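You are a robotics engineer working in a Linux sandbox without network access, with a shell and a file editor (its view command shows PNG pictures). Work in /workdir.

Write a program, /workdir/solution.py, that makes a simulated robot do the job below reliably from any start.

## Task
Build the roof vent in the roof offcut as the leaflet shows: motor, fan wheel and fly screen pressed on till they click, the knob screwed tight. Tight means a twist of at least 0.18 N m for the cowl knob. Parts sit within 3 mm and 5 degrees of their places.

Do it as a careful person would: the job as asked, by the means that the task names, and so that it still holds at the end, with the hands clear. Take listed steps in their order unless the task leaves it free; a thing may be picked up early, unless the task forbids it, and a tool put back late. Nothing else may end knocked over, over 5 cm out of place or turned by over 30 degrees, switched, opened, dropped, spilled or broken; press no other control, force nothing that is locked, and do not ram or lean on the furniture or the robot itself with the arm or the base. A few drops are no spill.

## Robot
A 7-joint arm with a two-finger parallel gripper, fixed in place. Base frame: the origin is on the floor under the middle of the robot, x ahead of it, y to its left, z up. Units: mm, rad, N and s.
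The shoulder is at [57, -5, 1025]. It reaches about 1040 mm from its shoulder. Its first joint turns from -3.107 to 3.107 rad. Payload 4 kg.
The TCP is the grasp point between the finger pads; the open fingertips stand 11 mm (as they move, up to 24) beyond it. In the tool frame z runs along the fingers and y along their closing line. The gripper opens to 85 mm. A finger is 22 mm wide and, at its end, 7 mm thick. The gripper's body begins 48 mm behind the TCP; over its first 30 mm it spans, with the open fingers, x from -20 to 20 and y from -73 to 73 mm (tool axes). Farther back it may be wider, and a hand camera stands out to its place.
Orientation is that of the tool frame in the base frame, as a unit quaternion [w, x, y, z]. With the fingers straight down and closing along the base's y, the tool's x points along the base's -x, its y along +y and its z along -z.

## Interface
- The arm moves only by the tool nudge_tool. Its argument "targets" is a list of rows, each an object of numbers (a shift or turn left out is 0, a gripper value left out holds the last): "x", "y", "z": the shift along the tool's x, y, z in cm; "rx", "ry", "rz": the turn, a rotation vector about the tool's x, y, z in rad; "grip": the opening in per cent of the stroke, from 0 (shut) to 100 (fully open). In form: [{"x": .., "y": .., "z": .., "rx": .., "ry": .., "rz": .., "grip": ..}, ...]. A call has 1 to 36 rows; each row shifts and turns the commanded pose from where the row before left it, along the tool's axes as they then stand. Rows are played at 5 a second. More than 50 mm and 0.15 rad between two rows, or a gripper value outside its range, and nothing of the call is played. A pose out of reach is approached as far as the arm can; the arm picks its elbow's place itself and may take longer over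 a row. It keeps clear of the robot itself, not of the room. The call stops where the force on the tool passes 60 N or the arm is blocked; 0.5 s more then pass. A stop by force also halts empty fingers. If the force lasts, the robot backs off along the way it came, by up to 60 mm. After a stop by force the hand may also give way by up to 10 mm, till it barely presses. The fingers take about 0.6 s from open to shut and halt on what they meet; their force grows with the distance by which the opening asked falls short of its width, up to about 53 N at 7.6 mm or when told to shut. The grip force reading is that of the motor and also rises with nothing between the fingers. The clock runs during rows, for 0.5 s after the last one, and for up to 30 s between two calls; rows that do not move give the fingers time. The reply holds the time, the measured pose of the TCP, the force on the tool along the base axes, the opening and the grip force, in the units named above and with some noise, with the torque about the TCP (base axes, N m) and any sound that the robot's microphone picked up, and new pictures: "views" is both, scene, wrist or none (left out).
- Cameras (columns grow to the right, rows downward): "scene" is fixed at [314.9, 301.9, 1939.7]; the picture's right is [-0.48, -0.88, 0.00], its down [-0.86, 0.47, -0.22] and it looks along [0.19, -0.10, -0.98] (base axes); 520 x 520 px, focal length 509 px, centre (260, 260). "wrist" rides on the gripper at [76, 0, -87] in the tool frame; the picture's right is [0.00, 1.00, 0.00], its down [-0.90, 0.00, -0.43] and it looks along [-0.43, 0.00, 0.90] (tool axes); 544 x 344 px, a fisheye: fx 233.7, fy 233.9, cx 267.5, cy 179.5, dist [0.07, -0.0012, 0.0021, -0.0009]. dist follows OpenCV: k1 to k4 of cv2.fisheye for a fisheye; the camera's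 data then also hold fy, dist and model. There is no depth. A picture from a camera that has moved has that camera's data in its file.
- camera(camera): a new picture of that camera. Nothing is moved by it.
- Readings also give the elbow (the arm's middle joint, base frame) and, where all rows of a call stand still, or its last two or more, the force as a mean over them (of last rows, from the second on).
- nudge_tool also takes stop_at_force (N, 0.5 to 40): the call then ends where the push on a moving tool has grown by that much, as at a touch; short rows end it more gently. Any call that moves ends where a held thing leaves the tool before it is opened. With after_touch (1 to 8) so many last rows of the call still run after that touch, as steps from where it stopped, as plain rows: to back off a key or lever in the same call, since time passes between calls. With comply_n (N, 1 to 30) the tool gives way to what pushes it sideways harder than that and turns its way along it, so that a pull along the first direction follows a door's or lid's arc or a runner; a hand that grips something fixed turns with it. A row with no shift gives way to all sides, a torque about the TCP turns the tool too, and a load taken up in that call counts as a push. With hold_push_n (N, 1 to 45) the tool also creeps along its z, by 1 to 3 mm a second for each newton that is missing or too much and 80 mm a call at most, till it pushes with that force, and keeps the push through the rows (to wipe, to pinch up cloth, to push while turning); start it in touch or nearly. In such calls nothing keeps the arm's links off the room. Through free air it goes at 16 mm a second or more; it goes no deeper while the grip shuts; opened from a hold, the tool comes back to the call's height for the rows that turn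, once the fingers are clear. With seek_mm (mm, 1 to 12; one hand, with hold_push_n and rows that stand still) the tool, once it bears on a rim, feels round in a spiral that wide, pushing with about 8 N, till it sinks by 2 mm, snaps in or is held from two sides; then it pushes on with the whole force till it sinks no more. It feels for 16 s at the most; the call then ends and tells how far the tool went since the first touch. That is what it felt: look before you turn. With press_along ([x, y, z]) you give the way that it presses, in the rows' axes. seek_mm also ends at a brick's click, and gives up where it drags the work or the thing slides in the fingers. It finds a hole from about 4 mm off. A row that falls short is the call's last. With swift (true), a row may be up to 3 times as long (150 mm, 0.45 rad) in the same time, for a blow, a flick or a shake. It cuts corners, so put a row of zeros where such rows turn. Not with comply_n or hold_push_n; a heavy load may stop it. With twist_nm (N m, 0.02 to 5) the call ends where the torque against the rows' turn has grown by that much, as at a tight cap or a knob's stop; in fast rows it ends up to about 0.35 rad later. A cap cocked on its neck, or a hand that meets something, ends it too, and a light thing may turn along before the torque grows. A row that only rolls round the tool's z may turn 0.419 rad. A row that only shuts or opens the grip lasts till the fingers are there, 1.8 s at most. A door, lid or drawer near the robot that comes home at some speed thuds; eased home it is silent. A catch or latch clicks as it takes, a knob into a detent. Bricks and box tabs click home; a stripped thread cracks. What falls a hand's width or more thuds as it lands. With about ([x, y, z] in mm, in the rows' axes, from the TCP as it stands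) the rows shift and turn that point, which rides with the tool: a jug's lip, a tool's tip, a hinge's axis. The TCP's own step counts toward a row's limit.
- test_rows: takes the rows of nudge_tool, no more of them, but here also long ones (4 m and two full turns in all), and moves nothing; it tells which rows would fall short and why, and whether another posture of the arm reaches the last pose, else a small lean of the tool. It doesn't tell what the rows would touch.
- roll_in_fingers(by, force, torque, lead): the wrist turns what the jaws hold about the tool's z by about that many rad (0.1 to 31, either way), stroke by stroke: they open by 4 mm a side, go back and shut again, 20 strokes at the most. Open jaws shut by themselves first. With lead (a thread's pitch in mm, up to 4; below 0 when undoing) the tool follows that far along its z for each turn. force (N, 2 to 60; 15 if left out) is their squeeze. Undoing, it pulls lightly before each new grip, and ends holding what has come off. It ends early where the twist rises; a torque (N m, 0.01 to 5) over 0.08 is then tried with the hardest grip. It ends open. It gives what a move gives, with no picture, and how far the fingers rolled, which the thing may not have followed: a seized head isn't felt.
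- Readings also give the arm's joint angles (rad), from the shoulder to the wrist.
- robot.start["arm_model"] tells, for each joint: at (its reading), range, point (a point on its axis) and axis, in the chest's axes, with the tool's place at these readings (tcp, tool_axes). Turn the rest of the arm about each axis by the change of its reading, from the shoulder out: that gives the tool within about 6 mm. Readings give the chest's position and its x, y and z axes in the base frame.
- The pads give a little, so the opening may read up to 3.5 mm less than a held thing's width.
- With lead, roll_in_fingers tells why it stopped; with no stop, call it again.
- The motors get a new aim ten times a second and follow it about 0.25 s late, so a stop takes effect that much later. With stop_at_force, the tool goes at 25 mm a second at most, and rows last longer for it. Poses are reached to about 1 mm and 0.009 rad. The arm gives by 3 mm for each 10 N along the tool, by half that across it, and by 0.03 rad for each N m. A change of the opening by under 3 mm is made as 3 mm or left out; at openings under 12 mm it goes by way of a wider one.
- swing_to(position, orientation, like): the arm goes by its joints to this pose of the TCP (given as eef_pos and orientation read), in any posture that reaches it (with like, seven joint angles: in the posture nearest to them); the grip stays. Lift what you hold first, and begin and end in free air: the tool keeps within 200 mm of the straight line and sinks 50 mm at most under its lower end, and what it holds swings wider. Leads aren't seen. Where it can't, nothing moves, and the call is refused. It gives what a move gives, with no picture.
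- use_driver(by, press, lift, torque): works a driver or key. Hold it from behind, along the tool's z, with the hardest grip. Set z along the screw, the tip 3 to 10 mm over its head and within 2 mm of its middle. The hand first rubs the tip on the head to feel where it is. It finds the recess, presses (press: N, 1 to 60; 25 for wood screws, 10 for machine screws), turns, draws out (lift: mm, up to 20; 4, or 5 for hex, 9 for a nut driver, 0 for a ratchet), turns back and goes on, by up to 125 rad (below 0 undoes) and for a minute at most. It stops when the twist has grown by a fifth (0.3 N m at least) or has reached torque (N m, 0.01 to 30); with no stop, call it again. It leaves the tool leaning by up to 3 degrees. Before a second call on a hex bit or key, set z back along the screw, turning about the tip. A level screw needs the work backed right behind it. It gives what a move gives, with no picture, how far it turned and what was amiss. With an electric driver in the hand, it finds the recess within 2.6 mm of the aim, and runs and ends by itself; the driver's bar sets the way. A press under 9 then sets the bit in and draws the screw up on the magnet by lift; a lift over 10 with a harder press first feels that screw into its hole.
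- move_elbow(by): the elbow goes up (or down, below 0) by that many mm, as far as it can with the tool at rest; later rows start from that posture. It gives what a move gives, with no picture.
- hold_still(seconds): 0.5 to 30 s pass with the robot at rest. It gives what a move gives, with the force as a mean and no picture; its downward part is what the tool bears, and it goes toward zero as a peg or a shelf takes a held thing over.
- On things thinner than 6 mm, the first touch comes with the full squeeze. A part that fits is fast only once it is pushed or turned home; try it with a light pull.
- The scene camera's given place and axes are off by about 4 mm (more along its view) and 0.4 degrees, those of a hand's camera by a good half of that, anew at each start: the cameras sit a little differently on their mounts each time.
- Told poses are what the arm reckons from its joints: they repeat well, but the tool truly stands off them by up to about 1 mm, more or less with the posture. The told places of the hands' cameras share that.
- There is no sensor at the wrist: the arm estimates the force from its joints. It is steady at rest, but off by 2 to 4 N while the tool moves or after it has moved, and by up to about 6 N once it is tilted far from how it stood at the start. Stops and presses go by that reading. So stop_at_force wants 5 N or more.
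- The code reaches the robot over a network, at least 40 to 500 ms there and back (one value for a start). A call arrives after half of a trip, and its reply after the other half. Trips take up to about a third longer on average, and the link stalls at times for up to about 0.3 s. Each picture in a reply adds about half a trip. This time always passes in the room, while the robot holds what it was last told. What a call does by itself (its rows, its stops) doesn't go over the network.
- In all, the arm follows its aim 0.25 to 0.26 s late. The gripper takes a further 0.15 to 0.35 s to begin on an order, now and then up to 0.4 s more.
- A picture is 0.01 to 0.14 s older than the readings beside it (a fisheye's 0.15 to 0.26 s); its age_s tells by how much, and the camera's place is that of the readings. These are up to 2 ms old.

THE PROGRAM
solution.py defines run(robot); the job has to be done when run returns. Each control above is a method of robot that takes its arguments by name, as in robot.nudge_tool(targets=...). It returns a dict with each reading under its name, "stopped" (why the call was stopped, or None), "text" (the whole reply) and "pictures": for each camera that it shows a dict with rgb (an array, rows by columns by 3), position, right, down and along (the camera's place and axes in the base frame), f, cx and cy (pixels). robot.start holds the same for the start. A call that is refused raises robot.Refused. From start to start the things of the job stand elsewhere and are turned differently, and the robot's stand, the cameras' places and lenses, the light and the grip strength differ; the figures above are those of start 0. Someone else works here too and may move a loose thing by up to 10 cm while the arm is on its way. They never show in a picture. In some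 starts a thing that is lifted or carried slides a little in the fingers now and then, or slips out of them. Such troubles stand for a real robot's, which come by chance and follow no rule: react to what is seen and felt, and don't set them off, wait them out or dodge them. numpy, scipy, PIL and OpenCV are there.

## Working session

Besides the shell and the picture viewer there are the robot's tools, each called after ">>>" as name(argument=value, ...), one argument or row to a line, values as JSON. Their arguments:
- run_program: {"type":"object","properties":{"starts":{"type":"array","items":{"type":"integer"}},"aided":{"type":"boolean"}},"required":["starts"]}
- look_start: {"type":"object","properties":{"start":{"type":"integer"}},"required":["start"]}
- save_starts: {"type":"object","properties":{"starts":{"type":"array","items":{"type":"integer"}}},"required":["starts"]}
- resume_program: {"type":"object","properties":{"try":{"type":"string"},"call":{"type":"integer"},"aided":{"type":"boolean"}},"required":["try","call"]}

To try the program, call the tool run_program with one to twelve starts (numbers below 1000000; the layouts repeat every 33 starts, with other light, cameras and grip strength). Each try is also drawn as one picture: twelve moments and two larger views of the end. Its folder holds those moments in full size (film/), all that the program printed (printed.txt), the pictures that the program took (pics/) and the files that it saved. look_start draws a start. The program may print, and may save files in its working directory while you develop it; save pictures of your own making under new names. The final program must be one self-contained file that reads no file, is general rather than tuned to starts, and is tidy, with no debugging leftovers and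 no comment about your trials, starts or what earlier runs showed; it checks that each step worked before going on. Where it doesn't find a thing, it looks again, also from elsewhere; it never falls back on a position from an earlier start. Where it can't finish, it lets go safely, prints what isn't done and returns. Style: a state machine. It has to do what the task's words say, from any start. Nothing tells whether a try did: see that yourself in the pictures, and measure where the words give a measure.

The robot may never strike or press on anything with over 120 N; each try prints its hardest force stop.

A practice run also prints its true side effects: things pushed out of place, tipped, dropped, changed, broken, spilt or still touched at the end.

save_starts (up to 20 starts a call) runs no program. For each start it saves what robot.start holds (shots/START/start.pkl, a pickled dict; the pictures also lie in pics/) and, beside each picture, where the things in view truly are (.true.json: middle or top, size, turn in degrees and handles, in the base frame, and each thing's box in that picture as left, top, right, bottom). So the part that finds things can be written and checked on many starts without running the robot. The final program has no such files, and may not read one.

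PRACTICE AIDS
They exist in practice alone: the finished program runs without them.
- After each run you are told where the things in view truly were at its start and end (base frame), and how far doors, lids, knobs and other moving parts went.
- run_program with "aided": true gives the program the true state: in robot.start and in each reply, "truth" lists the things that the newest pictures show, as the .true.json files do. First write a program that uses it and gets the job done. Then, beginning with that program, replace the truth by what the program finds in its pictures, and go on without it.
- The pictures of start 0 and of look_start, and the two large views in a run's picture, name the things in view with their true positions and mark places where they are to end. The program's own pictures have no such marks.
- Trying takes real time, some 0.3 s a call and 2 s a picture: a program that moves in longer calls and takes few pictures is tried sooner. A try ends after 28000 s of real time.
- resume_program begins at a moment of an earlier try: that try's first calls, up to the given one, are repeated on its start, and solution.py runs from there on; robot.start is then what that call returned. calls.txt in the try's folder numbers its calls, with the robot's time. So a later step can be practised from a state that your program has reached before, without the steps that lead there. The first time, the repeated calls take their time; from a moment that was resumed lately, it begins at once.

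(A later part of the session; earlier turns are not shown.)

```bash
cd /workdir; ls; ls runs | tail -15; wc -l src/*.py; cat dev/build.sh
```

```text
dev
pics
runs
shots
solution.py
src
start0
025_start134
025_start135
026_start134
027_start136
027_start137
027_start138
027_start139
027_start140
027_start141
027_start142
027_start143
027_start144
027_start145
027_start146
027_start166
   97 src/a_geometry.py
  213 src/b_models.py
  347 src/c_vision.py
  252 src/d_planning.py
  160 src/e_arm.py
  678 src/f_job.py
 1747 total
#!/bin/bash
cd /workdir; cat src/[a-z]_*.py > solution.py; [ "$1" = final ] || cat dev/wrap.py $1 >> solution.py; python3 -c "import solution" && wc -l solution.py
```

```bash
cd /workdir; cat src/f_job.py
```

```text
# ---------------------------------------------------------------- the job

State = enum.Enum('State', 'UNWIND SURVEY CALIBRATE NEXT_PART SEARCH LOCATE APPROACH REACH GRASP CARRY ALIGN SET_DOWN '
                           'PRESS SCREW TIGHTEN INSPECT PUT_ASIDE SLIPPED RECOVER FINISH GIVE_UP DONE')
TRIES_PER_PART = 16
MOST_STEPS = 400
KNOB_TORQUE = 0.32              # N m; the task asks for at least 0.18, and the reading is coarse
KNOB_TURN = 6 * 2 * math.pi     # from the thread's start to the cowl
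STROKE = 5.2


class Job:
    """The state machine. Each state is the method of its name, and gives the next state."""

    def __init__(self, robot):
        self.robot = robot
        self.planner = Planner(robot.start)
        self.arm = Arm(robot, self.planner)
        self.things = self.planner.things
        self.todo, self.part = list(PARTS), None
        self.aside = []             # parts that first have to be moved out of the way
        self.tries, self.trouble = collections.Counter(), ''
        self.spots = []             # places on the bench where a part can be put down in between
        self.centre = np.eye(4)     # the vent's axis in the offcut's frame
        self.decoys = []            # where something else was taken for the part
        self.lost_at = np.eye(4)    # where the part is to be looked for after a mishap
        self.grasp_plan = self.target = None
        self.clicks_before, self.presses, self.turned, self.tight = 0, 0, 0.0, False

    def run(self):
        state, steps = State.UNWIND, itertools.count()
        while state is not State.DONE:
            if next(steps) == MOST_STEPS:
                state, self.trouble = State.GIVE_UP, 'no progress'
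            try:
                state = getattr(self, state.name.lower())()
            except Dropped:
                state = self.again(State.SLIPPED, 'it slipped out of the fingers')
            except (Blocked, self.robot.Refused, ValueError) as error:
                state = State.DONE if state is State.GIVE_UP else self.again(State.RECOVER, str(error))
        names = ', '.join(part.shape.name for part in self.todo)
        print(f'Not done ({self.trouble}): {names}.' if self.todo else 'The vent is built.')

    def again(self, state, trouble):
        """Counts a setback, and goes on with `state` while there are tries left."""
        self.tries[self.name] += 1
        self.trouble = trouble
        print(f'{self.name}: {trouble}')
        return state if self.setbacks < TRIES_PER_PART else State.GIVE_UP

    @property
    def name(self):
        return self.part.shape.name if self.part else 'setting up'

    @property
    def setbacks(self):
        return self.tries[self.name]

    # -- where things are

    @property
    def offcut(self):
        return self.things[OFFCUT.name][1]

    def seat(self, height):
        """The pose on the vent's axis at a height over the bench."""
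        return self.offcut @ self.centre @ frame(Z * height)

    def put(self, shape, pose):
        self.things[shape.name] = shape, pose

    def lies(self):
        """The ways in which the part in hand may lie."""
        return [shape for shape in (self.part.shape, self.part.on_side, self.part.flipped) if shape]

    def stack_top(self):
        built = [part for part in PARTS if part not in self.todo]
        return max([OFFCUT_TOP] + [part.home + part.shape.skin[:, 2].max() for part in built])

    def lookout(self, azimuth):
        """A high pose near the robot from which the hand camera sees the bench."""
        return frame(self.planner.shoulder + heading(azimuth) * 550 + Z * 135, tool_turn(azimuth, 0.5))

    def find_offcut(self, view):
        levels = self.planner.shoulder[2] - np.arange(55, 340, 40)
        _, pose = max((colour_peaks(view, OFFCUT, level, 1)[0] for level in levels), key=lambda peak: peak[0])
        pose = sight(view, OFFCUT, pose, 8, 0.1, 30).pose
        found = fit([view], OFFCUT, pose, (10, 10, 30, 0, 0, 0.1))
        if found.support > 0.8 and found.count > 60 and colour_fit(view, OFFCUT, found.pose) > 0.45:
            away = heading(self.planner.azimuth(found.pose)) @ found.pose[:3, 0] > 0
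            self.put(OFFCUT, found.pose @ upright(0, 0, 0, 0 if away else math.pi))
            self.planner.level = found.pose[2, 3]

    def find_leaflet(self, view):
        for _, pose in colour_peaks(view, LEAFLET, self.planner.level):
            found = sight(view, LEAFLET, pose, 16, 0.1, 5)
            if found.support > 0.55 and found.count > 30 and apart(found.pose, self.offcut) < 400:
                self.put(LEAFLET, found.pose)
                return

    def letdowns(self, pose):
        """How often the part has been sought in vain at this place."""
        return sum(apart(decoy, pose) < 20 for decoy in self.decoys)

    def candidates(self, view, shape):
        """The likely places of a loose part in a picture, as (score, shape, pose)."""
        found = []
        for score, pose in colour_peaks(view, shape, self.planner.level):
            if score > 0.2 and self.planner.distance(pose) < 990:
                seen = sight(view, shape, pose, 6, 0.3 if shape.period < math.pi else None)
                likely = (1 - 0.8 * ramp(apart(pose, self.offcut), 480, 750)) * 0.6 ** self.letdowns(seen.pose)
                found.append((score * (0.4 + 0.6 * seen.support) * likely, shape, seen.pose))
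        return found

    def find_parts(self, views, shapes):
        """Gives each part its best place in the pictures that no likelier thing has taken; tells the scores."""
        found = sorted((entry for view in views for shape in shapes for entry in self.candidates(view, shape)),
                       key=lambda entry: -entry[0])
        names, scores = {shape.name for shape in shapes}, {}
        for score, shape, pose in found:
            taken = [name for name in self.things if name not in names or name in scores]
            middle = apply(pose @ inverse(shape.rest), Z * 5)
            if shape.name not in scores and not any(
                    math.dist(middle[:2], self.things[name][1][:2, 3]) < 0.8 * self.things[name][0].skin[:, 0].max() + 10
                    for name in taken if name != LEAFLET.name):
                scores[shape.name] = score
                self.put(shape, pose)
        return scores

    def look_for(self, view, name, reach, turn_by):
        """Sights a thing near its known place in a picture of the hand camera."""
        view.cover[1:] = [thing for other, thing in self.things.items() if other != name]
        return sight(view, *self.things[name], reach, turn_by)

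    def neighbours(self, pose, within):
        """The other loose parts whose edge is that near to a place, the nearest first."""
        def gap(part):
            shape, place = self.things[part.shape.name]
            return apart(place, pose) - shape.skin[:, 0].max()

        loose = [part for part in self.todo if part is not self.part and part.shape.name in self.things]
        return sorted((part for part in loose if gap(part) < within), key=gap)

    def measure_neighbours(self, view, pose):
        """Measures the loose parts round a place more exactly than the survey could."""
        for name in [part.shape.name for part in self.neighbours(pose, 160)]:
            found = self.look_for(view, name, 20, 0.2)
            if found.support > 0.75 and found.count > 30:
                self.put(self.things[name][0], found.pose)

    def register(self, view, pose):
        """Measures the offcut in a picture with the part at `pose`, so that the arm's small errors drop out."""
        cover = view.cover
        view.cover = cover + [(self.part.shape, pose)] + [self.things[part.shape.name] for part in PARTS if part not in self.todo]
        shifts = np.array(list(itertools.product(np.arange(-3.0, 3.1), repeat=3)))
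        found = fit([view], OFFCUT, best_match(view, OFFCUT, [self.offcut], shifts), (1, 1, 1, 0, 0, 0.006), widths=(3, 2, 1.5))
        view.cover, rise = cover, found.pose[2, 3] - self.planner.level
        if found.support > 0.75 and found.count > 15 and abs(rise) < 3:
            view.camera = shifted(view.camera, -Z * rise)
            self.put(OFFCUT, shifted(found.pose, -Z * rise))

    # -- states

    def unwind(self):
        """Brings the arm into its working posture, high over the bench's edge and with the elbow up."""
        arm, azimuth = self.arm, self.planner.azimuth(self.arm.pose)
        with contextlib.suppress(Blocked):
            arm.rise(self.lookout(azimuth)[2, 3] - arm.pose[2, 3], 40)
        for side in (0.0, -0.3, 0.3, -0.6) if arm.pose[2, 3] > self.planner.level + 220 else ():
            with contextlib.suppress(self.robot.Refused):
                arm.swing(self.lookout(azimuth + side))
                break
        return self.way_on()

    def survey(self):
        """Finds the offcut, the leaflet and the parts, with the arm in one place after another."""
        scene = View(self.robot.start['pictures']['scene'])
        middle = scene.eye + scene.camera[:3, 2] * (scene.eye[2] - self.planner.shoulder[2] + 150) / -scene.camera[2, 2]
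        ahead = self.planner.azimuth(frame(middle))
        first = math.copysign(0.8, self.planner.azimuth(self.arm.pose) - ahead)
        views = [scene]
        self.arm.grip(85)
        for side, enough in zip((first, 0.0, -first, -1.6 * first, 1.6 * first), (0.5, 0.5, 0.35, 0.35, 0.35)):
            self.arm.travel(self.lookout(ahead + side))
            views += [self.arm.look('scene'), self.arm.look()]
            for view in views[-2:] + views[:1]:
                if OFFCUT.name not in self.things:
                    self.find_offcut(view)
                if OFFCUT.name in self.things and LEAFLET.name not in self.things:
                    self.find_leaflet(view)
            if LEAFLET.name in self.things:
                scores = self.find_parts(views, [MOTOR_ON_SIDE if part.shape is MOTOR else part.shape for part in PARTS])
                if sum(score > enough for score in scores.values()) == len(PARTS):
                    break
        if LEAFLET.name not in self.things:
            self.trouble = 'the offcut and the leaflet were not both found'
            return State.GIVE_UP
        return State.CALIBRATE

    def calibrate(self):
        """Measures the offcut and the hand camera's mount from turned views, and the height by a touch."""
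        arm, views = self.arm, []
        azimuth = self.planner.azimuth(self.offcut)
        for twist, height in ((-1.7, 170), (-0.5, 110), (0.6, 150), (1.8, 110)):
            arm.travel(self.planner.within_reach(frame(apply(self.offcut, Z * height), tool_turn(azimuth + twist))))
            views.append(arm.look())
            if len(views) == 1:
                self.put(OFFCUT, sight(views[0], OFFCUT, self.offcut, 20, 0.06, 15).pose)
        mount_spread = (2.5, 2.5, 2.5, 0.005, 0.005, 0.005)
        found = fit(views, OFFCUT, self.offcut, (10, 10, 10, 0, 0, 0.05), None, mount_spread, (7, 5, 4, 3, 2, 1.5))
        if found.support < 0.75:
            del self.things[OFFCUT.name]
            return self.again(State.SURVEY, 'the offcut was not seen well')
        tips = apply(found.pose, (-78, 0, OFFCUT_TOP))
        above = frame(tips + Z * (fingertip(0) + 15), tool_turn(azimuth))
        arm.travel(shifted(above, Z * 12))
        arm.grip(0)
        arm.go(above, step=10)
        views.append(arm.look())
        error = arm.touch_height(34) - tips[2]
        arm.rise(30)
        if abs(error) > 12:
            return self.again(State.CALIBRATE, 'the offcut was not felt where it was seen')
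        mount = inverse(views[0].told) @ shifted(views[0].camera, Z * error)
        for view in views:
            view.camera = view.told @ mount
        found = fit(views, OFFCUT, shifted(found.pose, Z * error), (10, 10, 0.1, 0, 0, 0.05), None, mount_spread)
        arm.mount = inverse(views[0].told) @ views[0].camera
        for shape, pose in list(self.things.values()):
            self.put(shape, shifted(pose, Z * (found.pose[2, 3] - self.planner.level)))
        self.put(OFFCUT, found.pose)
        self.planner.level = found.pose[2, 3]
        corners = [self.things[shape.name][1][:2, 3] for shape in (SEAL, BODY, OFFCUT) if shape.name in self.things]
        self.spots = [np.average(corners, 0, weights) for weights in itertools.product((3, 1, 0), repeat=len(corners))
                      if sum(weights)]
        return State.NEXT_PART

    def next_part(self):
        if not self.todo:
            return State.FINISH
        self.part, self.decoys, self.clicks_before = (self.aside or self.todo)[0], [], self.arm.clicks
        return State.APPROACH if self.name in self.things else State.SEARCH

    def search(self):
        """Looks for the part all over the bench from high up; if it does not show there, it may lie beside the vent."""
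        azimuth = self.planner.azimuth(self.things.pop(self.name)[1] if self.name in self.things else self.offcut)
        self.arm.grip(85)
        views = []
        for side in (0.0, -0.7, 0.7):
            self.arm.travel(self.lookout(azimuth + side))
            views += [self.arm.look(), self.arm.look('scene')]
            score = self.find_parts(views, self.lies()).get(self.name, 0)
            if score > 0.5:
                break
        nooks = [self.offcut @ frame(heading(side * QUARTER) * 90) for side in range(4)]
        if score > 0.42 * 0.8 ** sum(map(self.letdowns, nooks)):
            self.lost_at = self.things[self.name][1]
        else:
            self.lost_at = min(nooks, key=lambda nook: (self.letdowns(nook), apart(nook, self.lost_at)))
        return State.LOCATE

    def locate(self):
        """Looks from three sides for a part that has fallen or moved, however it lies and whatever it lies on."""
        arm, planner, middle = self.arm, self.planner, self.lost_at[:3, 3]
        height = planner.level + max(140, self.stack_top() + 85 if apart(self.lost_at, self.offcut) < 220 else 0)
        self.things.pop(self.name, None)
        arm.grip(85)
        azimuth, (x, y, _) = planner.azimuth(self.lost_at), middle - self.offcut[:3, 3]
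        best = math.atan2(y, x) - azimuth if 40 < math.hypot(x, y) < 160 else 0      # past the vent, not over it
        twists = sorted(sorted(np.arange(-2, 3) * 1.2, key=lambda twist: abs(wrap(twist - best)))[:3], reverse=arm.twist() > 0)
        views = [arm.look_from(frame((*middle[:2], height), tool_turn(azimuth + twist))) for twist in twists]
        for view in views:
            view.cover += self.things.values()
        score, shape, pose = max(
            ((score * 0.85 ** self.letdowns(found.pose), shape, found.pose) for shape in self.lies()
             for score, found in locate(views, shape, resting_places(shape, planner.ground, middle, 115))),
            key=lambda entry: entry[0])
        if score < 0.5:
            self.decoys.append(self.lost_at)
        if score < max(0.45, 0.72 - 0.05 * self.setbacks):
            self.lost_at = pose if score >= 0.5 else self.lost_at
< truncated lines 283-367 >
...ure_neighbours(view, pose)
        found = self.look_for(view, self.name, 16, 0.05 if tilt_of(foot) > 0.02 else None)
        if found.support < (0.55 if colour_fit(view, shape, found.pose) > 0.3 else 0.7):
            return self.lose('it is not where it was')
        pose = found.pose
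        if shape in (KNOB, KNOB_FLIPPED) and shows_bore(view, pose) != (shape is KNOB_FLIPPED):
            shape, pose = KNOB if shape is KNOB_FLIPPED else KNOB_FLIPPED, pose @ KNOB_FLIPPED.rest
        self.put(shape, pose)
        if self.on_bench(foot):
            self.spots.append((pose @ inverse(shape.rest))[:2, 3])
        if state := self.seated():
            return state
        cowl, knob = PARTS[-2:]
        if self.todo == [knob] and apart(pose, self.offcut) < 108 and pose[2, 3] < self.planner.level + cowl.home:
            self.todo, self.aside = [cowl, knob], [cowl, knob]
            return self.again(State.NEXT_PART, 'it lies under the cowl, which has to come off again')
        if plan := self.plan(shape, pose):
            self.grasp_plan, self.target = plan
            return State.REACH
        self.aside = self.aside or self.neighbours(pose, 70)[:1]
        if self.aside and part not in self.aside:
            return self.again(State.NEXT_PART, 'another part is in the way')
        return self.lose('no grasp has room and is in reach')

    def lose(self, trouble):
        """Doubts the part's place, and has it looked for afresh round there."""
        self.lost_at = self.things[self.name][1]
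        self.decoys.append(self.lost_at)
        return self.again(State.LOCATE, trouble)

    def still_there(self, view):
        """Updates the part's pose from a close picture; tells whether it is where it was."""
        shape, pose = self.things[self.name]
        found = self.look_for(view, self.name, 4, 0.05)
        if found.support < (0.33 if shape.radius < 50 else 0.6) or apart(found.pose, pose) > 4:
            return False
        self.put(shape, found.pose)
        return True

    def grasp_tool(self):
        return self.things[self.name][1] @ self.grasp_plan

    def reach(self):
        """Takes the open fingers down round the part."""
        arm, (shape, pose) = self.arm, self.things[self.name]
        arm.grip(width_of(self.part, self.grasp_plan) + self.part.hold.slack)
        if not self.still_there(arm.look_from(self.view_pose(shape, pose, self.grasp_tool(), 10))):
            return self.again(State.APPROACH, 'it has been moved')
        tool = self.grasp_tool()
        up = unit(Z - tool[:3, 1] * tool[2, 1])     # as steep as can be between the pads
        arm.go(shifted(tool, up * min((arm.pose[2, 3] - 3 - tool[2, 3]) / up[2], 45)), step=10)
        if arm.feel(shifted(tool, up * 1.5), 9, 5) and arm.pose[2, 3] > tool[2, 3] + 4:
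            return self.again(State.RECOVER, 'the fingers met something')
        return State.GRASP if self.still_there(arm.look()) else self.again(State.RECOVER, 'it has been moved')

    def grasp(self):
        """Grips the part and lifts it a little."""
        arm = self.arm
        arm.settle(self.grasp_tool())
        arm.grip(0)
        if abs(arm.gap - width_of(self.part, self.grasp_plan)) > 4:
            return self.again(State.RECOVER, 'the grip missed')
        arm.hold(*self.things[self.name])
        self.clicks_before, self.presses, self.turned, self.tight = arm.clicks, 0, 0.0, False
        arm.rise(20, 7)
        return State.CARRY if self.check_hold(arm.look()) else self.again(State.PUT_ASIDE, 'it sits badly in the fingers')

    def check_hold(self, view):
        """Updates the part's pose in the fingers; tells whether it was seen there."""
        shape, in_hand = self.arm.held
        found = sight_in_hand(view, shape, self.arm.pose, self.arm.pose @ in_hand)
        if found.support > 0.45:
            self.arm.held = shape, inverse(self.arm.pose) @ found.pose
        self.put(shape, self.arm.pose @ self.arm.held[1])
        return found.support > 0.45

    def tool_for(self, pose):
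        return pose @ inverse(self.arm.held[1])

    def carry_to(self, pose):
        self.arm.travel(self.planner.within_reach(self.tool_for(pose), self.planner.easy_span + 15))

    def carry(self):
        """Takes the part over its seat, or sets it on the bench as planned."""
        arm, part = self.arm, self.part
        if self.on_offcut(self.target):
            self.carry_to(shifted(self.target, Z * (self.hover_height() - part.loose)))
            return State.ALIGN
        self.carry_to(shifted(self.target, Z * 20))
        if self.check_hold(arm.look()):
            arm.go(shifted(self.tool_for(self.target), Z * 10), step=10)
        by_blade = arm.held[0] is WHEEL_FLIPPED     # that hold does not bear being pressed on the bench
        arm.feel(shifted(self.tool_for(self.target), Z * (2 if by_blade else -6)))
        arm.release()
        arm.rise(40)
        self.aside = [other for other in self.aside if other is not part]
        for shape in self.lies():
            if abs(shape.rest[2, 2] - self.target[2, 2]) < 0.1:
                self.put(shape, self.levelled(shape, self.target))
                return State.NEXT_PART
        self.lost_at = self.target
        return State.LOCATE

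    def align(self):
        """Brings the part just over its seat, looking at both till they stay in line."""
        arm, part = self.arm, self.part
        for step in range(4):
            view = arm.look()
            self.register(view, arm.pose @ arm.held[1])
            if not self.check_hold(view):
                return self.again(State.PUT_ASIDE, 'it sits badly in the fingers')
            yaw = yaw_of(inverse(self.offcut) @ arm.pose @ arm.held[1])
            self.target = self.seat(part.clear) @ upright(0, 0, 0, yaw - wrap(yaw, QUARTER) * bool(part.hold.radius))
            goal = shifted(self.tool_for(self.target), Z * 6)
            if step and arm.error(goal) < 2.5:
                break
            arm.go(shifted(goal, Z * max(3, arm.pose[2, 3] - goal[2, 3])), goal, step=10)
        arm.go(shifted(goal, -Z * 3))
        arm.settle(shifted(goal, -Z * 3))
        return State.SET_DOWN

    def set_down(self):
        """Lowers the part by feel till it bears, and lets go."""
        arm, part = self.arm, self.part
        shape, in_hand = arm.held
        below = shifted(self.tool_for(self.target), Z * (part.loose - part.clear - 7))

        def too_high(*holds):
            return max((arm.pose @ hold)[2, 3] for hold in holds) - self.planner.level - part.loose

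        if shape is SEAL:       # it has no rim to catch on
            arm.feel(shifted(below, -Z * 5))
        else:
            # A slide in the fingers may have been misjudged, so the hold as it was taken counts too.
            for force in (6, 9):
                arm.feel(below, force)
                if too_high(in_hand, inverse(self.grasp_plan)) < 2.5:
                    break
            else:
                arm.seek()
            if too_high(in_hand) > 2.5:
                arm.rise(part.clear + 8 - part.loose - too_high(in_hand), 5)
                return self.again(State.ALIGN if self.setbacks % 3 < 2 else State.PUT_ASIDE, 'it did not go onto its seat')
        self.put(shape, arm.pose @ in_hand)
        arm.release()
        if shape is KNOB:
            return State.SCREW
        arm.rise(shape.skin[:, 2].max() - part.hold.low + 8)
        return State.INSPECT

    def press(self):
        """Pushes the part home with the fingertips."""
        arm, (opening, height) = self.arm, self.part.press
        bearing = self.seat(self.part.loose + height)[:3, 3]
        clear = self.part.shape.skin[:, 2].max() - height + 12
        above = frame(bearing + Z * (fingertip(opening) + clear), tool_turn(twist_and_tilt(arm.pose)[0]))
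        rotation = self.planner.within_reach(above, self.planner.easy_span + 12)[:3, :3]
        lower_edge = -rotation[:, 0] * np.clip(rotation[2, 0] * 150, -11, 11)
        tool = frame(bearing - rotation[:, 2] * fingertip(opening) - lower_edge, rotation)
        arm.grip(opening)
        arm.go(shifted(tool, Z * clear), shifted(tool, Z * 7), step=10)
        arm.settle(shifted(tool, Z * 6), 1.5)
        arm.feel(shifted(tool, -Z * 8))
        if arm.pose[2, 3] - tool[2, 3] < 4 and arm.clicks == self.clicks_before:
            arm.push_till_click()
            self.presses += 1
        arm.rise(clear)
        return State.INSPECT

    def take_knob(self, twist, opening):
        """Turns the open hand to that twist and grips the knob on its stud."""
        arm, hold = self.arm, self.part.hold
        arm.roll_to(twist, 0.4)
        place = self.seat(self.part.home + 3 + fingertip(hold.width))[:3, 3]
        tool = frame(place, tool_turn(twist_and_tilt(arm.pose)[0]))
        arm.settle(self.planner.within_reach(tool, self.planner.easy_span + 12), 1.3)
        arm.grip(opening)

    def screw(self):
        """Turns the knob down its stud, stroke by stroke and with a light grip, till it bears."""
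        arm, width = self.arm, self.part.hold.width
        self.take_knob(STROKE / 2, width - 3)
        if arm.gap < width - 2:
            arm.grip(width + 10)
            arm.rise(30)
            self.lost_at = self.offcut
            return self.again(State.LOCATE, 'it is not on the stud')
        before = arm.twist()
        stopped = arm.roll_to(-STROKE / 2, 0.4 if self.turned < KNOB_TURN - STROKE else 0.2, 2.0, twist_nm=0.3)
        self.turned += max(before - arm.twist(), 0.5)
        arm.grip(width + 10)
        return State.TIGHTEN if stopped or self.turned > KNOB_TURN else State.SCREW

    def tighten(self):
        """Turns the knob on a little at a time with the full grip; the twist is read as the fingers let go."""
        arm = self.arm
        for attempt in range(7):
            self.take_knob(arm.twist() if attempt else 1.0, 0)
            arm.roll_to(arm.twist() - 0.25, 0.05)
            loaded = arm.torque
            arm.grip(self.part.hold.width + 10)
            self.tight = loaded - arm.torque > KNOB_TORQUE
            if self.tight or (loaded - arm.torque < 0.1 and attempt):
                break
        if not self.tight and self.turned < KNOB_TURN + 2 * STROKE:
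            return State.SCREW
        arm.rise(30)
        return State.INSPECT

    def inspect(self):
        """Checks from above that the part sits in its place."""
        arm, part = self.arm, self.part
        shape, pose = self.things[part.shape.name]
        home = self.seat(part.home) @ upright(0, 0, 0, yaw_of(inverse(self.offcut) @ pose))
        arm.grip(60)
        view = arm.look_from(self.view_pose(shape, home, frame(home[:3, 3], tool_turn(self.planner.azimuth(home))), 35))
        self.register(view, home)
        level = sight(view, shape, home, 4, 0.1 if part.hold.radius else None)
        found = plainest(shape, level, fit([view], shape, level.pose, (3, 3, 2, 0.05, 0.05, 0.05 * bool(shape.period))))
        self.put(shape, found.pose if found.support > 0.45 else home)
        self.lost_at = home
        return (found.support > 0.45 or self.clicked()) and self.seated() or self.again(State.LOCATE, 'it is not in its place')

    def clicked(self):
        return bool(self.part.press) and self.arm.clicks > self.clicks_before

    def seated(self):
        """What is to be done next if the part is on its seat; None if it is not."""
        part = self.part
        shape, pose = self.things[part.shape.name]
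        off = inverse(self.seat(part.home)) @ pose
        aside, above = math.hypot(*off[:2, 3]), off[2, 3]
        yaw = abs(wrap(yaw_of(off), QUARTER)) if part.hold.radius else 0
        placed = aside < (1.5 if shape is SEAL else 2.5) and -3 < above < part.loose - part.home + 3 \
            and tilt_of(off) < (0.05 if shape.radius > 45 else 0.15) and yaw < 0.03
        if not (placed or self.clicked()) or (part in self.aside and part.shape is COWL):
            return None
        if shape is KNOB and not (self.tight and above < 3.5):
            self.turned = 0.0
            return self.again(State.SCREW, 'it is not tight')
        if part.press and not self.clicked() and self.presses < 3:
            return self.again(State.PRESS, 'it has not clicked') if self.presses else State.PRESS
        if shape in (BODY, SCREEN) and placed:
            self.centre = self.centre @ frame(off[:3, 3] * (1, 1, 0))
        self.put(part.shape, self.seat(part.home) @ upright(0, 0, 0, yaw_of(off)))
        self.todo, self.aside = PARTS[PARTS.index(part) + 1:], []
        return State.NEXT_PART

    def put_aside(self):
        """Sets the held part down on a free spot of the bench, however it hangs in the fingers."""
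        arm = self.arm
        shape, in_hand = arm.held
        now = arm.pose @ in_hand
        drop = apply(now, shape.skin)[:, 2].min() - self.planner.level
        places = [shifted(now, np.r_[spot - now[:2, 3], -drop]) for spot in self.free_spots(now) + [now[:2, 3]]]
        down = min(places, key=lambda place: self.planner.collides(apply(place, shape.skin), 8, [self.name]))
        self.carry_to(shifted(down, Z * 30))
        arm.feel(shifted(arm.pose, -Z * 55), 6, 4)
        self.lost_at = down
        arm.release()
        arm.rise(60)
        return State.LOCATE

    def slipped(self):
        """A part that is still caught by its tip is put aside; one that fell is looked for below the hand."""
        arm = self.arm
        shape, in_hand = arm.held
        self.lost_at = arm.pose @ in_hand
        if arm.gap > 2 and shape in (MOTOR, SCREEN):
            arm.hold(shape, shifted(self.lost_at, -Z * (shape.skin[:, 2].max() - self.part.hold.low - 10)))
            return State.PUT_ASIDE
        arm.release()
        arm.rise(60)
        return State.LOCATE

    def recover(self):
        """Frees the hand after a setback."""
        arm = self.arm
        if not arm.held:
            arm.release()
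        with contextlib.suppress(Blocked):
            arm.rise(40)
        return State.UNWIND if self.trouble == FELL_SHORT else self.way_on()

    def way_on(self):
        """The state with which the work starts, or starts again after a setback."""
        if not self.part:
            return State.SURVEY
        if self.arm.held:
            return State.PUT_ASIDE
        if self.name not in self.things:
            return State.SEARCH
        self.lost_at = self.things[self.name][1]
        return State.LOCATE

    def finish(self):
        self.arm.grip(85)
        self.arm.travel(self.lookout(self.planner.azimuth(self.offcut)))
        return State.DONE

    def give_up(self):
        """Lets go of what is held, on the bench, and takes the hand clear."""
        if self.arm.held:
            with contextlib.suppress(Dropped, Blocked):
                self.put_aside()
        self.arm.grip(max(self.arm.gap, 55))
        self.arm.rise(80)
        return State.DONE


def run(robot):
    Job(robot).run()
```

```bash
cd /workdir; sed -n 278,372p src/f_job.py
```

```text
            key=lambda entry: entry[0])
        if score < 0.5:
            self.decoys.append(self.lost_at)
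        if score < max(0.45, 0.72 - 0.05 * self.setbacks):
            self.lost_at = pose if score >= 0.5 else self.lost_at
            return self.again(State.LOCATE if score >= 0.5 else State.SEARCH, 'it was not seen for certain')
        if self.part.on_side and abs(pose[2, 2]) < 0.8:
            shape = self.part.on_side
        pose = self.levelled(shape, pose)
        self.put(shape, pose)
        if state := self.seated():
            return state
        if shape is BODY and PARTS[0] not in self.todo:     # it may have knocked the seal, which is then looked at again
            self.todo, self.aside = list(PARTS), [] if self.on_bench(pose) else [self.part]
            return State.NEXT_PART
        return State.APPROACH

    def levelled(self, shape, pose):
        """The pose with what a fit cannot tell taken out: a round thing's spin, and a flat thing's slight tilt."""
        if shape is self.part.on_side:
            spun = turned_about(pose, Z, np.arange(-3.14, 3.14, 0.02), pose)
            pose = min(spun, key=lambda pose: tilt_of(pose @ inverse(shape.rest)))
        foot = pose @ inverse(shape.rest)
        for level in self.planner.level + np.array([0, OFFCUT_TOP]):
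            if abs(foot[2, 3] - level) < 4 and tilt_of(foot) < 0.02 + 2.5 / shape.radius:
                middle = apply(foot, Z * 8)
                return upright(*middle[:2], level, yaw_of(foot)) @ shape.rest
        return pose

    def free_spots(self, near):
        """The places on the bench that may have room for the part; near and roomy ones first."""
        radius = max(np.abs(self.part.shape.skin[:, :2]).max(), 30)
        outline = np.concatenate([circle(radius * share, 8) for share in (1.0, 0.65, 0.3)])

        def crowded(spot, margin):
            return self.planner.collides(outline + (*spot, self.planner.level), margin, [self.name])

        return sorted((spot for spot in self.spots if math.dist(spot, self.offcut[:2, 3]) > 100 and not crowded(spot, 12)),
                      key=lambda spot: math.dist(spot, near[:2, 3]) + 150 * crowded(spot, 35))

    def plan(self, shape, pose):
        """Chooses a grasp and a target: the part's seat, a step toward upright, or first a handier spot."""
        part, planner = self.part, self.planner
        yaws = np.arange(0, 2 * math.pi, math.pi / 8)
        spots = [[upright(*spot, planner.level, yaw) for yaw in yaws] for spot in self.free_spots(pose)]
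        seats = [self.seat(part.loose) @ upright(0, 0, 0, yaw) for yaw in yaws[::4 if part.hold.radius else 1]]

        def onward(pose, spots):
            if shape is part.shape:
                grasps = upright_grasps(part, part.hold.leans)
                return planner.transfer(part, pose, grasps, seats, self.hover_height() - part.loose)
            return planner.righting(part, shape, pose, spots)

        def handy(standing):
            targets = [spot @ shape.rest for spot in standing]
            if shape is part.on_side:
                return [target for target in targets if onward(target, [standing])]
            return targets if onward(targets[0], [standing]) else []

        def plans():
            if part not in self.aside:
                yield onward(pose, spots)
            for grasps in plain_grasps(part, shape):
                grasps = [grasp for grasp in grasps if planner.hand_fits(part, pose, grasp, 5)]
                for standing in spots if grasps else ():
                    if part not in self.aside or apart(standing[0], pose) > 60:
                        yield planner.transfer(part, pose, grasps, handy(standing))

        return next(filter(None, plans()), None)

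    def hover_height(self):
        return self.stack_top() + 10

    def on_offcut(self, pose):
        return OFFCUT.holds(self.offcut, [np.r_[pose[:2, 3], self.planner.level + 20]], 0)[0] or apart(pose, self.offcut) < 80

    def on_bench(self, foot):
        return abs(foot[2, 3] - self.planner.level) < 1 and tilt_of(foot) < 0.02

    def view_pose(self, shape, pose, tool, above):
        """The tool's pose for a look at a part, with the fingertips that far above its top."""
        return shifted(tool, Z * (apply(pose, shape.skin)[:, 2].max() + above + 24 - tool[2, 3]))

    def approach(self):
        """Goes over the part, finds it exactly and plans how to take it."""
        part, (shape, pose) = self.part, self.things[self.name]
        foot = pose @ inverse(shape.rest)
        self.arm.grip(55)
        view = self.arm.look_from(self.view_pose(shape, pose, frame(foot[:3, 3], tool_turn(self.planner.azimuth(pose))), 55))
        self.measure_neighbours(view, pose)
        found = self.look_for(view, self.name, 16, 0.05 if tilt_of(foot) > 0.02 else None)
        if found.support < (0.55 if colour_fit(view, shape, found.pose) > 0.3 else 0.7):
            return self.lose('it is not where it was')
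        pose = found.pose
        if shape in (KNOB, KNOB_FLIPPED) and shows_bore(view, pose) != (shape is KNOB_FLIPPED):
```

```bash
cd /workdir; cat src/a_geometry.py src/b_models.py
```

```text
"""Builds the roof vent in the roof offcut: seal, body, motor, fan wheel, fly screen, cowl, knob.

The file holds, in this order: geometry, models of the parts, vision, motion planning, the arm,
and the job as a state machine. Lengths are mm, angles rad, forces N. A pose is a 4 x 4 matrix
in the base frame; a part's own frame lies in the middle of its foot, with z along its axis.
"""
import collections
import contextlib
import enum
import functools
import itertools
import math

import cv2
import numpy as np
from scipy.spatial.transform import Rotation

# ---------------------------------------------------------------- geometry

X, Y, Z = np.eye(3)
DOWN = np.diag([1.0, -1.0, -1.0])       # fingers down, the hand camera on the +x side


def turn(vector):
    return cv2.Rodrigues(np.asarray(vector, float))[0]


def turn_of(rotation):
    return Rotation.from_matrix(rotation).as_rotvec()


def frame(place=(0, 0, 0), rotation=np.eye(3)):
    pose = np.eye(4)
    pose[:3, :3], pose[:3, 3] = rotation, place
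    return pose


def upright(x, y, z, yaw=0.0):
    return frame((x, y, z), turn(Z * yaw))


def inverse(pose):
    return frame(-pose[:3, 3] @ pose[:3, :3], pose[:3, :3].T)


def apply(pose, points):
    return np.asarray(points, float) @ pose[:3, :3].T + pose[:3, 3]


def shifted(pose, by):
    return frame(pose[:3, 3] + by, pose[:3, :3])


def wrap(angle, period=2 * math.pi):
    return (angle + period / 2) % period - period / 2


def heading(angle):
    return np.array([math.cos(angle), math.sin(angle), 0.0])


def unit(vectors):
    return vectors / (np.linalg.norm(vectors, axis=-1, keepdims=True) + 1e-9)


def yaw_of(pose):
    return math.atan2(pose[1, 0] - pose[0, 1], pose[0, 0] + pose[1, 1])


def tilt_of(pose):
    return math.acos(np.clip(pose[2, 2], -1, 1))


def apart(a, b):
    """The level distance between two poses."""
    return math.hypot(*(a[:2, 3] - b[:2, 3]))


def ramp(values, low, high):
    return np.clip((values - low) / (high - low), 0, 1)


def circle(radius, z, count=16):
    angles = np.arange(count) * 2 * math.pi / count
    return np.c_[radius * np.cos(angles), radius * np.sin(angles), np.full(count, float(z))]


def square(half, z, count=4, longer=0.0, span=0.8):
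    """Points on the four sides, `count` on each; `longer` adds to the half length along y."""
    along, ones = np.linspace(-span, span, count), np.ones(count)
    sides = np.r_[np.c_[ones, along], np.c_[-along, ones], np.c_[-ones, -along], np.c_[along, -ones]]
    return np.c_[sides * (half, half + longer), np.full(4 * count, float(z))]


def line(a, b, count):
    return np.linspace(np.asarray(a, float), np.asarray(b, float), count)


# ---------------------------------------------------------------- models

class Ring:
    """An upright tube or disc, round or four-sided.

    `edges` names the edges that the cameras can rely on: T and B are the outer top and bottom
    edges, t and b the inner ones, S the flanks. They count where they lie on the outline;
    those in `creases` also show where they lie between two visible faces.
    """

    def __init__(self, outer, bottom, top, inner=0.0, sided=False, longer=0.0, edges='TBS', creases=''):
        self.outer, self.inner, self.bottom, self.top = outer, inner, bottom, top
        self.sided, self.longer, self.edges, self.creases = sided, longer, edges, creases

    def holds(self, points, margin):
        x, y, z = np.abs(points[..., 0]), np.abs(points[..., 1]), points[..., 2]
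        outer = np.maximum(x, y - self.longer) if self.sided else np.hypot(x, y)
        inside = (outer < self.outer + margin) & (z > self.bottom - margin) & (z < self.top + margin)
        if self.inner:
            inside &= (np.maximum(x, y) if self.sided else outer) > self.inner - margin
        return inside

    def outline(self, eye):
        """Points and tangents of the edges that show from `eye`."""
        for name in self.edges.replace('S', ''):
            outer, top = name.isupper(), name in 'Tt'
            size, z = self.outer if outer else self.inner, self.top if top else self.bottom
            if self.sided:
                points = square(size, z, 14, self.longer * outer, 0.85)
                normals = np.repeat([X, Y, -X, -Y], 14, axis=0)
            else:
                points = circle(size, z, int(np.clip(size * 2.5, 10, 64)))
                normals = unit(points * (1, 1, 0))
            wall_shows = ((eye - points) * normals).sum(1) * (1 if outer else -1) > 0
            face_shows = (eye[2] > z) == top
            shows = (wall_shows | face_shows) if name in self.creases else (wall_shows != face_shows)
            yield points[shows], np.cross(Z, normals[shows])
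        distance = math.hypot(eye[0], eye[1])
        if 'S' in self.edges and distance > self.outer:
            for side in (-1, 1):
                foot = self.outer * heading(math.atan2(eye[1], eye[0]) + side * math.acos(self.outer / distance))
                count = max(2, int((self.top - self.bottom) / 3))
                yield line(foot + Z * (self.bottom + 1.5), foot + Z * (self.top - 1.5), count), np.tile(Z, (count, 1))

    def skin(self, step=22):
        rings = [(self.outer, self.top)] + [(size, self.bottom) for size in np.arange(self.outer, self.inner, -step)]
        return np.concatenate([square(size, z, 154 // step, self.longer, 1) if self.sided
                               else circle(size, z, int(5.5 * size / step) + 5) for size, z in rings])


class Block:
    """A box between two corners; `slope` shears it along x as z rises."""

    def __init__(self, low, high, slope=0.0):
        self.low, self.high, self.slope = np.minimum(low, high), np.maximum(low, high), slope

    def holds(self, points, margin):
        points = points - self.slope * points[..., 2:] * X
        return ((points > self.low - margin) & (points < self.high + margin)).all(-1)

    def outline(self, eye):
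        return ()

    def skin(self):
        counts = np.maximum(2, np.ceil((self.high - self.low) / 22).astype(int) + 1)
        grid = np.array(list(itertools.product(*map(range, counts))))
        grid = grid[((grid == 0) | (grid == counts - 1)).sum(1) >= 2]
        points = self.low + grid * (self.high - self.low) / (counts - 1)
        return points + self.slope * points[:, 2:] * X


class Shape:
    """A thing made of solids.

    `wires` are further edges, each from one point to another. `marks` are groups of points with
    the colour class to be seen there. `period` is the turn after which it looks the same again
    (0 for a round thing), and `rest` its pose as it lies on the bench.
    """

    def __init__(self, name, solids, wires=(), marks=(), period=0.0, rest=np.eye(4)):
        self.name, self.solids, self.marks, self.period, self.rest = name, solids, marks, period, rest
        self.wires = []
        for a, b in wires:
            points = line(a, b, int(np.clip(math.dist(a, b) / 5, 2, 14)) + 2)[1:-1]
            self.wires.append((points, np.tile(unit(np.subtract(b, a)), (len(points), 1))))
        self.skin = np.concatenate([solid.skin() for solid in solids])
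        self.radius = np.linalg.norm(self.skin, axis=1).max()

    def holds(self, pose, points, margin):
        local = apply(inverse(pose), points)
        inside = np.zeros(local.shape[:-1], bool)
        near = (local * local).sum(-1) < (self.radius + 2 * abs(margin)) ** 2
        for solid in self.solids if near.any() else ():
            inside[near] |= solid.holds(local[near], margin)
        return inside

    def outline(self, pose, eye):
        """Points and tangents, in the thing's own frame, of the edges that show from `eye`."""
        local = apply(inverse(pose), eye)
        pieces = [piece for solid in self.solids for piece in solid.outline(local)] + self.wires
        return np.concatenate([piece[0] for piece in pieces]), np.concatenate([piece[1] for piece in pieces])


def blade_wires():
    corners = [(12, -5.2, 4.4), (42.75, -11.2, 2.3), (45.75, 0, 6.2), (42.75, 11.2, 10.1), (12, 5.2, 8.0)]
    for blade in range(6):
        turned = apply(upright(0, 0, 0, blade * math.pi / 3), corners)
        yield from zip(turned, turned[1:])


def on_side(radius, middle):
    """The rest pose of a cylinder that lies with its axis along x."""
    return frame((-middle, 0, radius), turn(Y * math.pi / 2))


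@functools.lru_cache(maxsize=None)
def hand_shape(gap):
    """The gripper at an opening, with its camera and the wrist, in the tool frame."""
    tip, half = fingertip(gap), gap / 2
    solids = [Block((-20, -64 - gap / 9, -92), (20, 64 + gap / 9, tip - 62)),
              Block((-38, -43, -150), (38, 43, -78)),
              Block((20, -18, -105), (93, 18, -68)),
              Block((-44, -44, -340), (44, 44, -150)),
              Block((44, -45, -190), (85, 45, -140))]
    for side in (-1, 1):
        solids += [Block((-11, side * half, tip - 14), (11, side * (half + 7.5), tip)),
                   Block((-11, side * half, tip - 37), (11, side * (half + 12), tip - 14)),
                   Block((-15, side * half, tip - 48), (15, side * (half + 24), tip - 37)),
                   Block((-20, side * min(half, 14), tip - 62), (20, side * (half + 42 - gap / 8), tip - 48))]
    return Shape('hand', solids)


def fingertip(gap):
    """How far the fingertips stand beyond the TCP at an opening."""
    return 24 - 0.91 * (57.15 - math.sqrt(57.15 ** 2 - (gap / 2 - 4.5) ** 2))


QUARTER = math.pi / 2
OFFCUT_TOP = 40.0
OFFCUT = Shape(
    'roof offcut', [Ring(100, 0, OFFCUT_TOP, 55.5, True, 10, edges='Tt', creases='Tt')], period=math.pi,
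    marks=[('plate', np.r_[square(68, 40), square(90, 40, longer=10)]), ('dark', square(35, 36)),
           ('not plate', square(114, 40, longer=10))])
LEAFLET = Shape(
    'leaflet', [Block((0, -210, 0), (200, 210, 265), slope=0.56)], period=2 * math.pi,
    wires=[((0, -210, 1), (0, 210, 1)), ((149, -210, 265), (149, 210, 265)),
           ((0, -210, 1), (149, -210, 265)), ((0, 210, 1), (149, 210, 265))],
    marks=[('paper', line((8, -195, 15), (8, 195, 15), 12)),
           ('paper', np.r_[line((11, -198, 20), (135, -198, 240), 5), line((11, 198, 20), (135, 198, 240), 5)]),
           ('not paper', line((-12, -195, 0), (-12, 195, 0), 12)),
           ('not paper', np.r_[line((11, -226, 20), (135, -226, 240), 5), line((11, 226, 20), (135, 226, 240), 5)])])
SEAL = Shape(
    'square seal', [Ring(68.8, 0.3, 7.5, 55.8, True, edges='TBtb')], period=QUARTER,
    marks=[('dark', square(62.5, 5, 5)), ('wood', square(42, 0)), ('wood', square(82, 3))])
BODY = Shape(
    'vent body', [Ring(72.3, 16.3, 19.3, 50, True, edges='TB'), Ring(54, 19, 51.7, 49.8, edges='Tt', creases='t'),
                  Ring(54, 0, 16.3, 50, True, edges=''), Ring(18.3, 3, 18.5, 14.5, edges='T', creases='T')],
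    period=QUARTER,
    marks=[('white', square(66, 19, 4, span=0.9)), ('wood', square(90, 12)), ('not white', circle(33, 30))])
MOTOR_SOLIDS = [Ring(13.5, 0, 6.8, creases='T'), Ring(13.4, 6.8, 29.5, edges='T', creases='T'),
                Ring(4.9, 29.5, 31.5, edges='T', creases='T'), Ring(1.9, 31.5, 42, edges='S')]
MOTOR = Shape(
    'fan motor', MOTOR_SOLIDS,
    marks=[('metal', circle(9, 30, 8)), ('wood', circle(40, 12))])
MOTOR_ON_SIDE = Shape(
    'fan motor', MOTOR_SOLIDS, period=2 * math.pi, rest=on_side(14, 15),
    marks=[('dark', line((-12, -8, 24), (-12, 8, 24), 3)),
           ('metal', np.r_[line((0, -6, 26), (0, 6, 26), 3), line((9, -6, 26), (9, 6, 26), 3)]),
           ('wood', circle(33, 12))])
WHEEL = Shape(
    'fan wheel', [Ring(10.5, 0, 22, edges=''), Ring(45.5, 2, 10, edges='')], blade_wires(), period=math.pi / 3,
    marks=[('blue', np.r_[circle(5, 18, 3), circle(22, 7, 6), circle(36, 7, 6)]), ('wood', circle(58, 5))])
WHEEL_FLIPPED = Shape(
    'fan wheel', WHEEL.solids, blade_wires(), period=math.pi / 3, rest=frame(Z * 22, DOWN),
    marks=[('blue', np.r_[circle(5, 20, 3), circle(22, 15, 6), circle(36, 15, 6)]), ('wood', circle(58, 12))])
SCREEN = Shape(
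    'fly screen', [Ring(58, 0, 29, 54.5, edges='T', creases='T'), Ring(55, 26, 29, edges=''),
                   Ring(12, 29, 43, edges=''), Ring(3, 43, 72, edges='S')],
    marks=[('grey', np.r_[circle(26, 29, 8), circle(50, 29)]), ('wood', circle(76, 14))])
COWL = Shape(
    'vent cowl', [Ring(82, 0, 2, 74, edges='TB'), Ring(75, 3, 8, 64, edges=''), Ring(66, 9, 15, 55, edges=''),
                  Ring(58, 16, 20, edges=''), Ring(14, 20, 41, 3.3, edges='t', creases='t')],
    marks=[('white', np.r_[circle(30, 24, 8), circle(52, 20, 8)]), ('white', circle(73, 8)), ('wood', circle(96, 2))])
KNOB = Shape(
    'cowl knob', [Ring(8, 0, 3.5, edges=''), Ring(16.15, 3.5, 16), Ring(12, 16, 18.5, edges='')],
    marks=[('glossy black', np.r_[circle(4, 12, 3), circle(11, 12, 8)]), ('wood', circle(31, 8))])
KNOB_SOLIDS = [Ring(8, 0, 3.5, edges='B'), Ring(16.15, 3.5, 16), Ring(13.5, 16, 18.5, edges='T')]
KNOB_ON_SIDE = Shape(
    'cowl knob', KNOB_SOLIDS, period=2 * math.pi, rest=on_side(16.15, 9.75),
    marks=[('glossy black', np.r_[line((0, -10, 26), (0, 10, 26), 5), circle(3, 16, 4)]), ('wood', circle(29, 14))])
KNOB_FLIPPED = Shape(
    'cowl knob', [Ring(8, 0, 3.5, 3, edges='b', creases='b')] + KNOB.solids[1:], rest=frame(Z * 18.5, DOWN),
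    marks=[('glossy black', circle(11, 14, 8)), ('wood', circle(31, 8))])

# How a part is held: on a wall `radius` from its axis (0: across the axis), from height `low` to `high`.
# The fingers come at it opened by `slack` more than its `width` there.
Hold = collections.namedtuple('Hold', 'radius low high width slack leans')
# Heights of a part's foot over the bench: `clear` of its mate, lying `loose` on it, and `home`.
# `press` is the opening at which the fingertips push it home, and the height on it where they bear.
# `on_side` and `flipped` are the other ways in which it may lie.
Part = collections.namedtuple('Part', 'shape hold clear loose home press on_side flipped', defaults=(None,) * 3)
SLIGHT_LEANS = (0.0, 0.15, 0.3, 0.45)
PARTS = [
    Part(SEAL, Hold(62.3, 1.2, 8, 13, 20, (0.0, 0.15, 0.3, 0.5)), 46, 40, 40),
    Part(BODY, Hold(51, 26, 52, 6, 22, (0.0, 0.2, 0.35, 0.5, 0.65, 0.8, 0.95)), 48, 32, 32),
    Part(MOTOR, Hold(0, 16, 30, 28, 13, SLIGHT_LEANS), 51, 38, 37, (13, 30), MOTOR_ON_SIDE),
    Part(WHEEL, Hold(0, 11.5, 22, 22, 16, SLIGHT_LEANS), 79, 71.5, 69.5, (0, 22), None, WHEEL_FLIPPED),
    Part(SCREEN, Hold(0, 31, 43, 24, 20, SLIGHT_LEANS), 85, 77, 76, (34, 29)),
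    Part(COWL, Hold(0, 29, 41, 28, 20, SLIGHT_LEANS + (0.6,)), 124, 96, 96),
    Part(KNOB, Hold(0, 3, 18, 32, 13, SLIGHT_LEANS), 148, 143, 137, None, KNOB_ON_SIDE, KNOB_FLIPPED),
]
```

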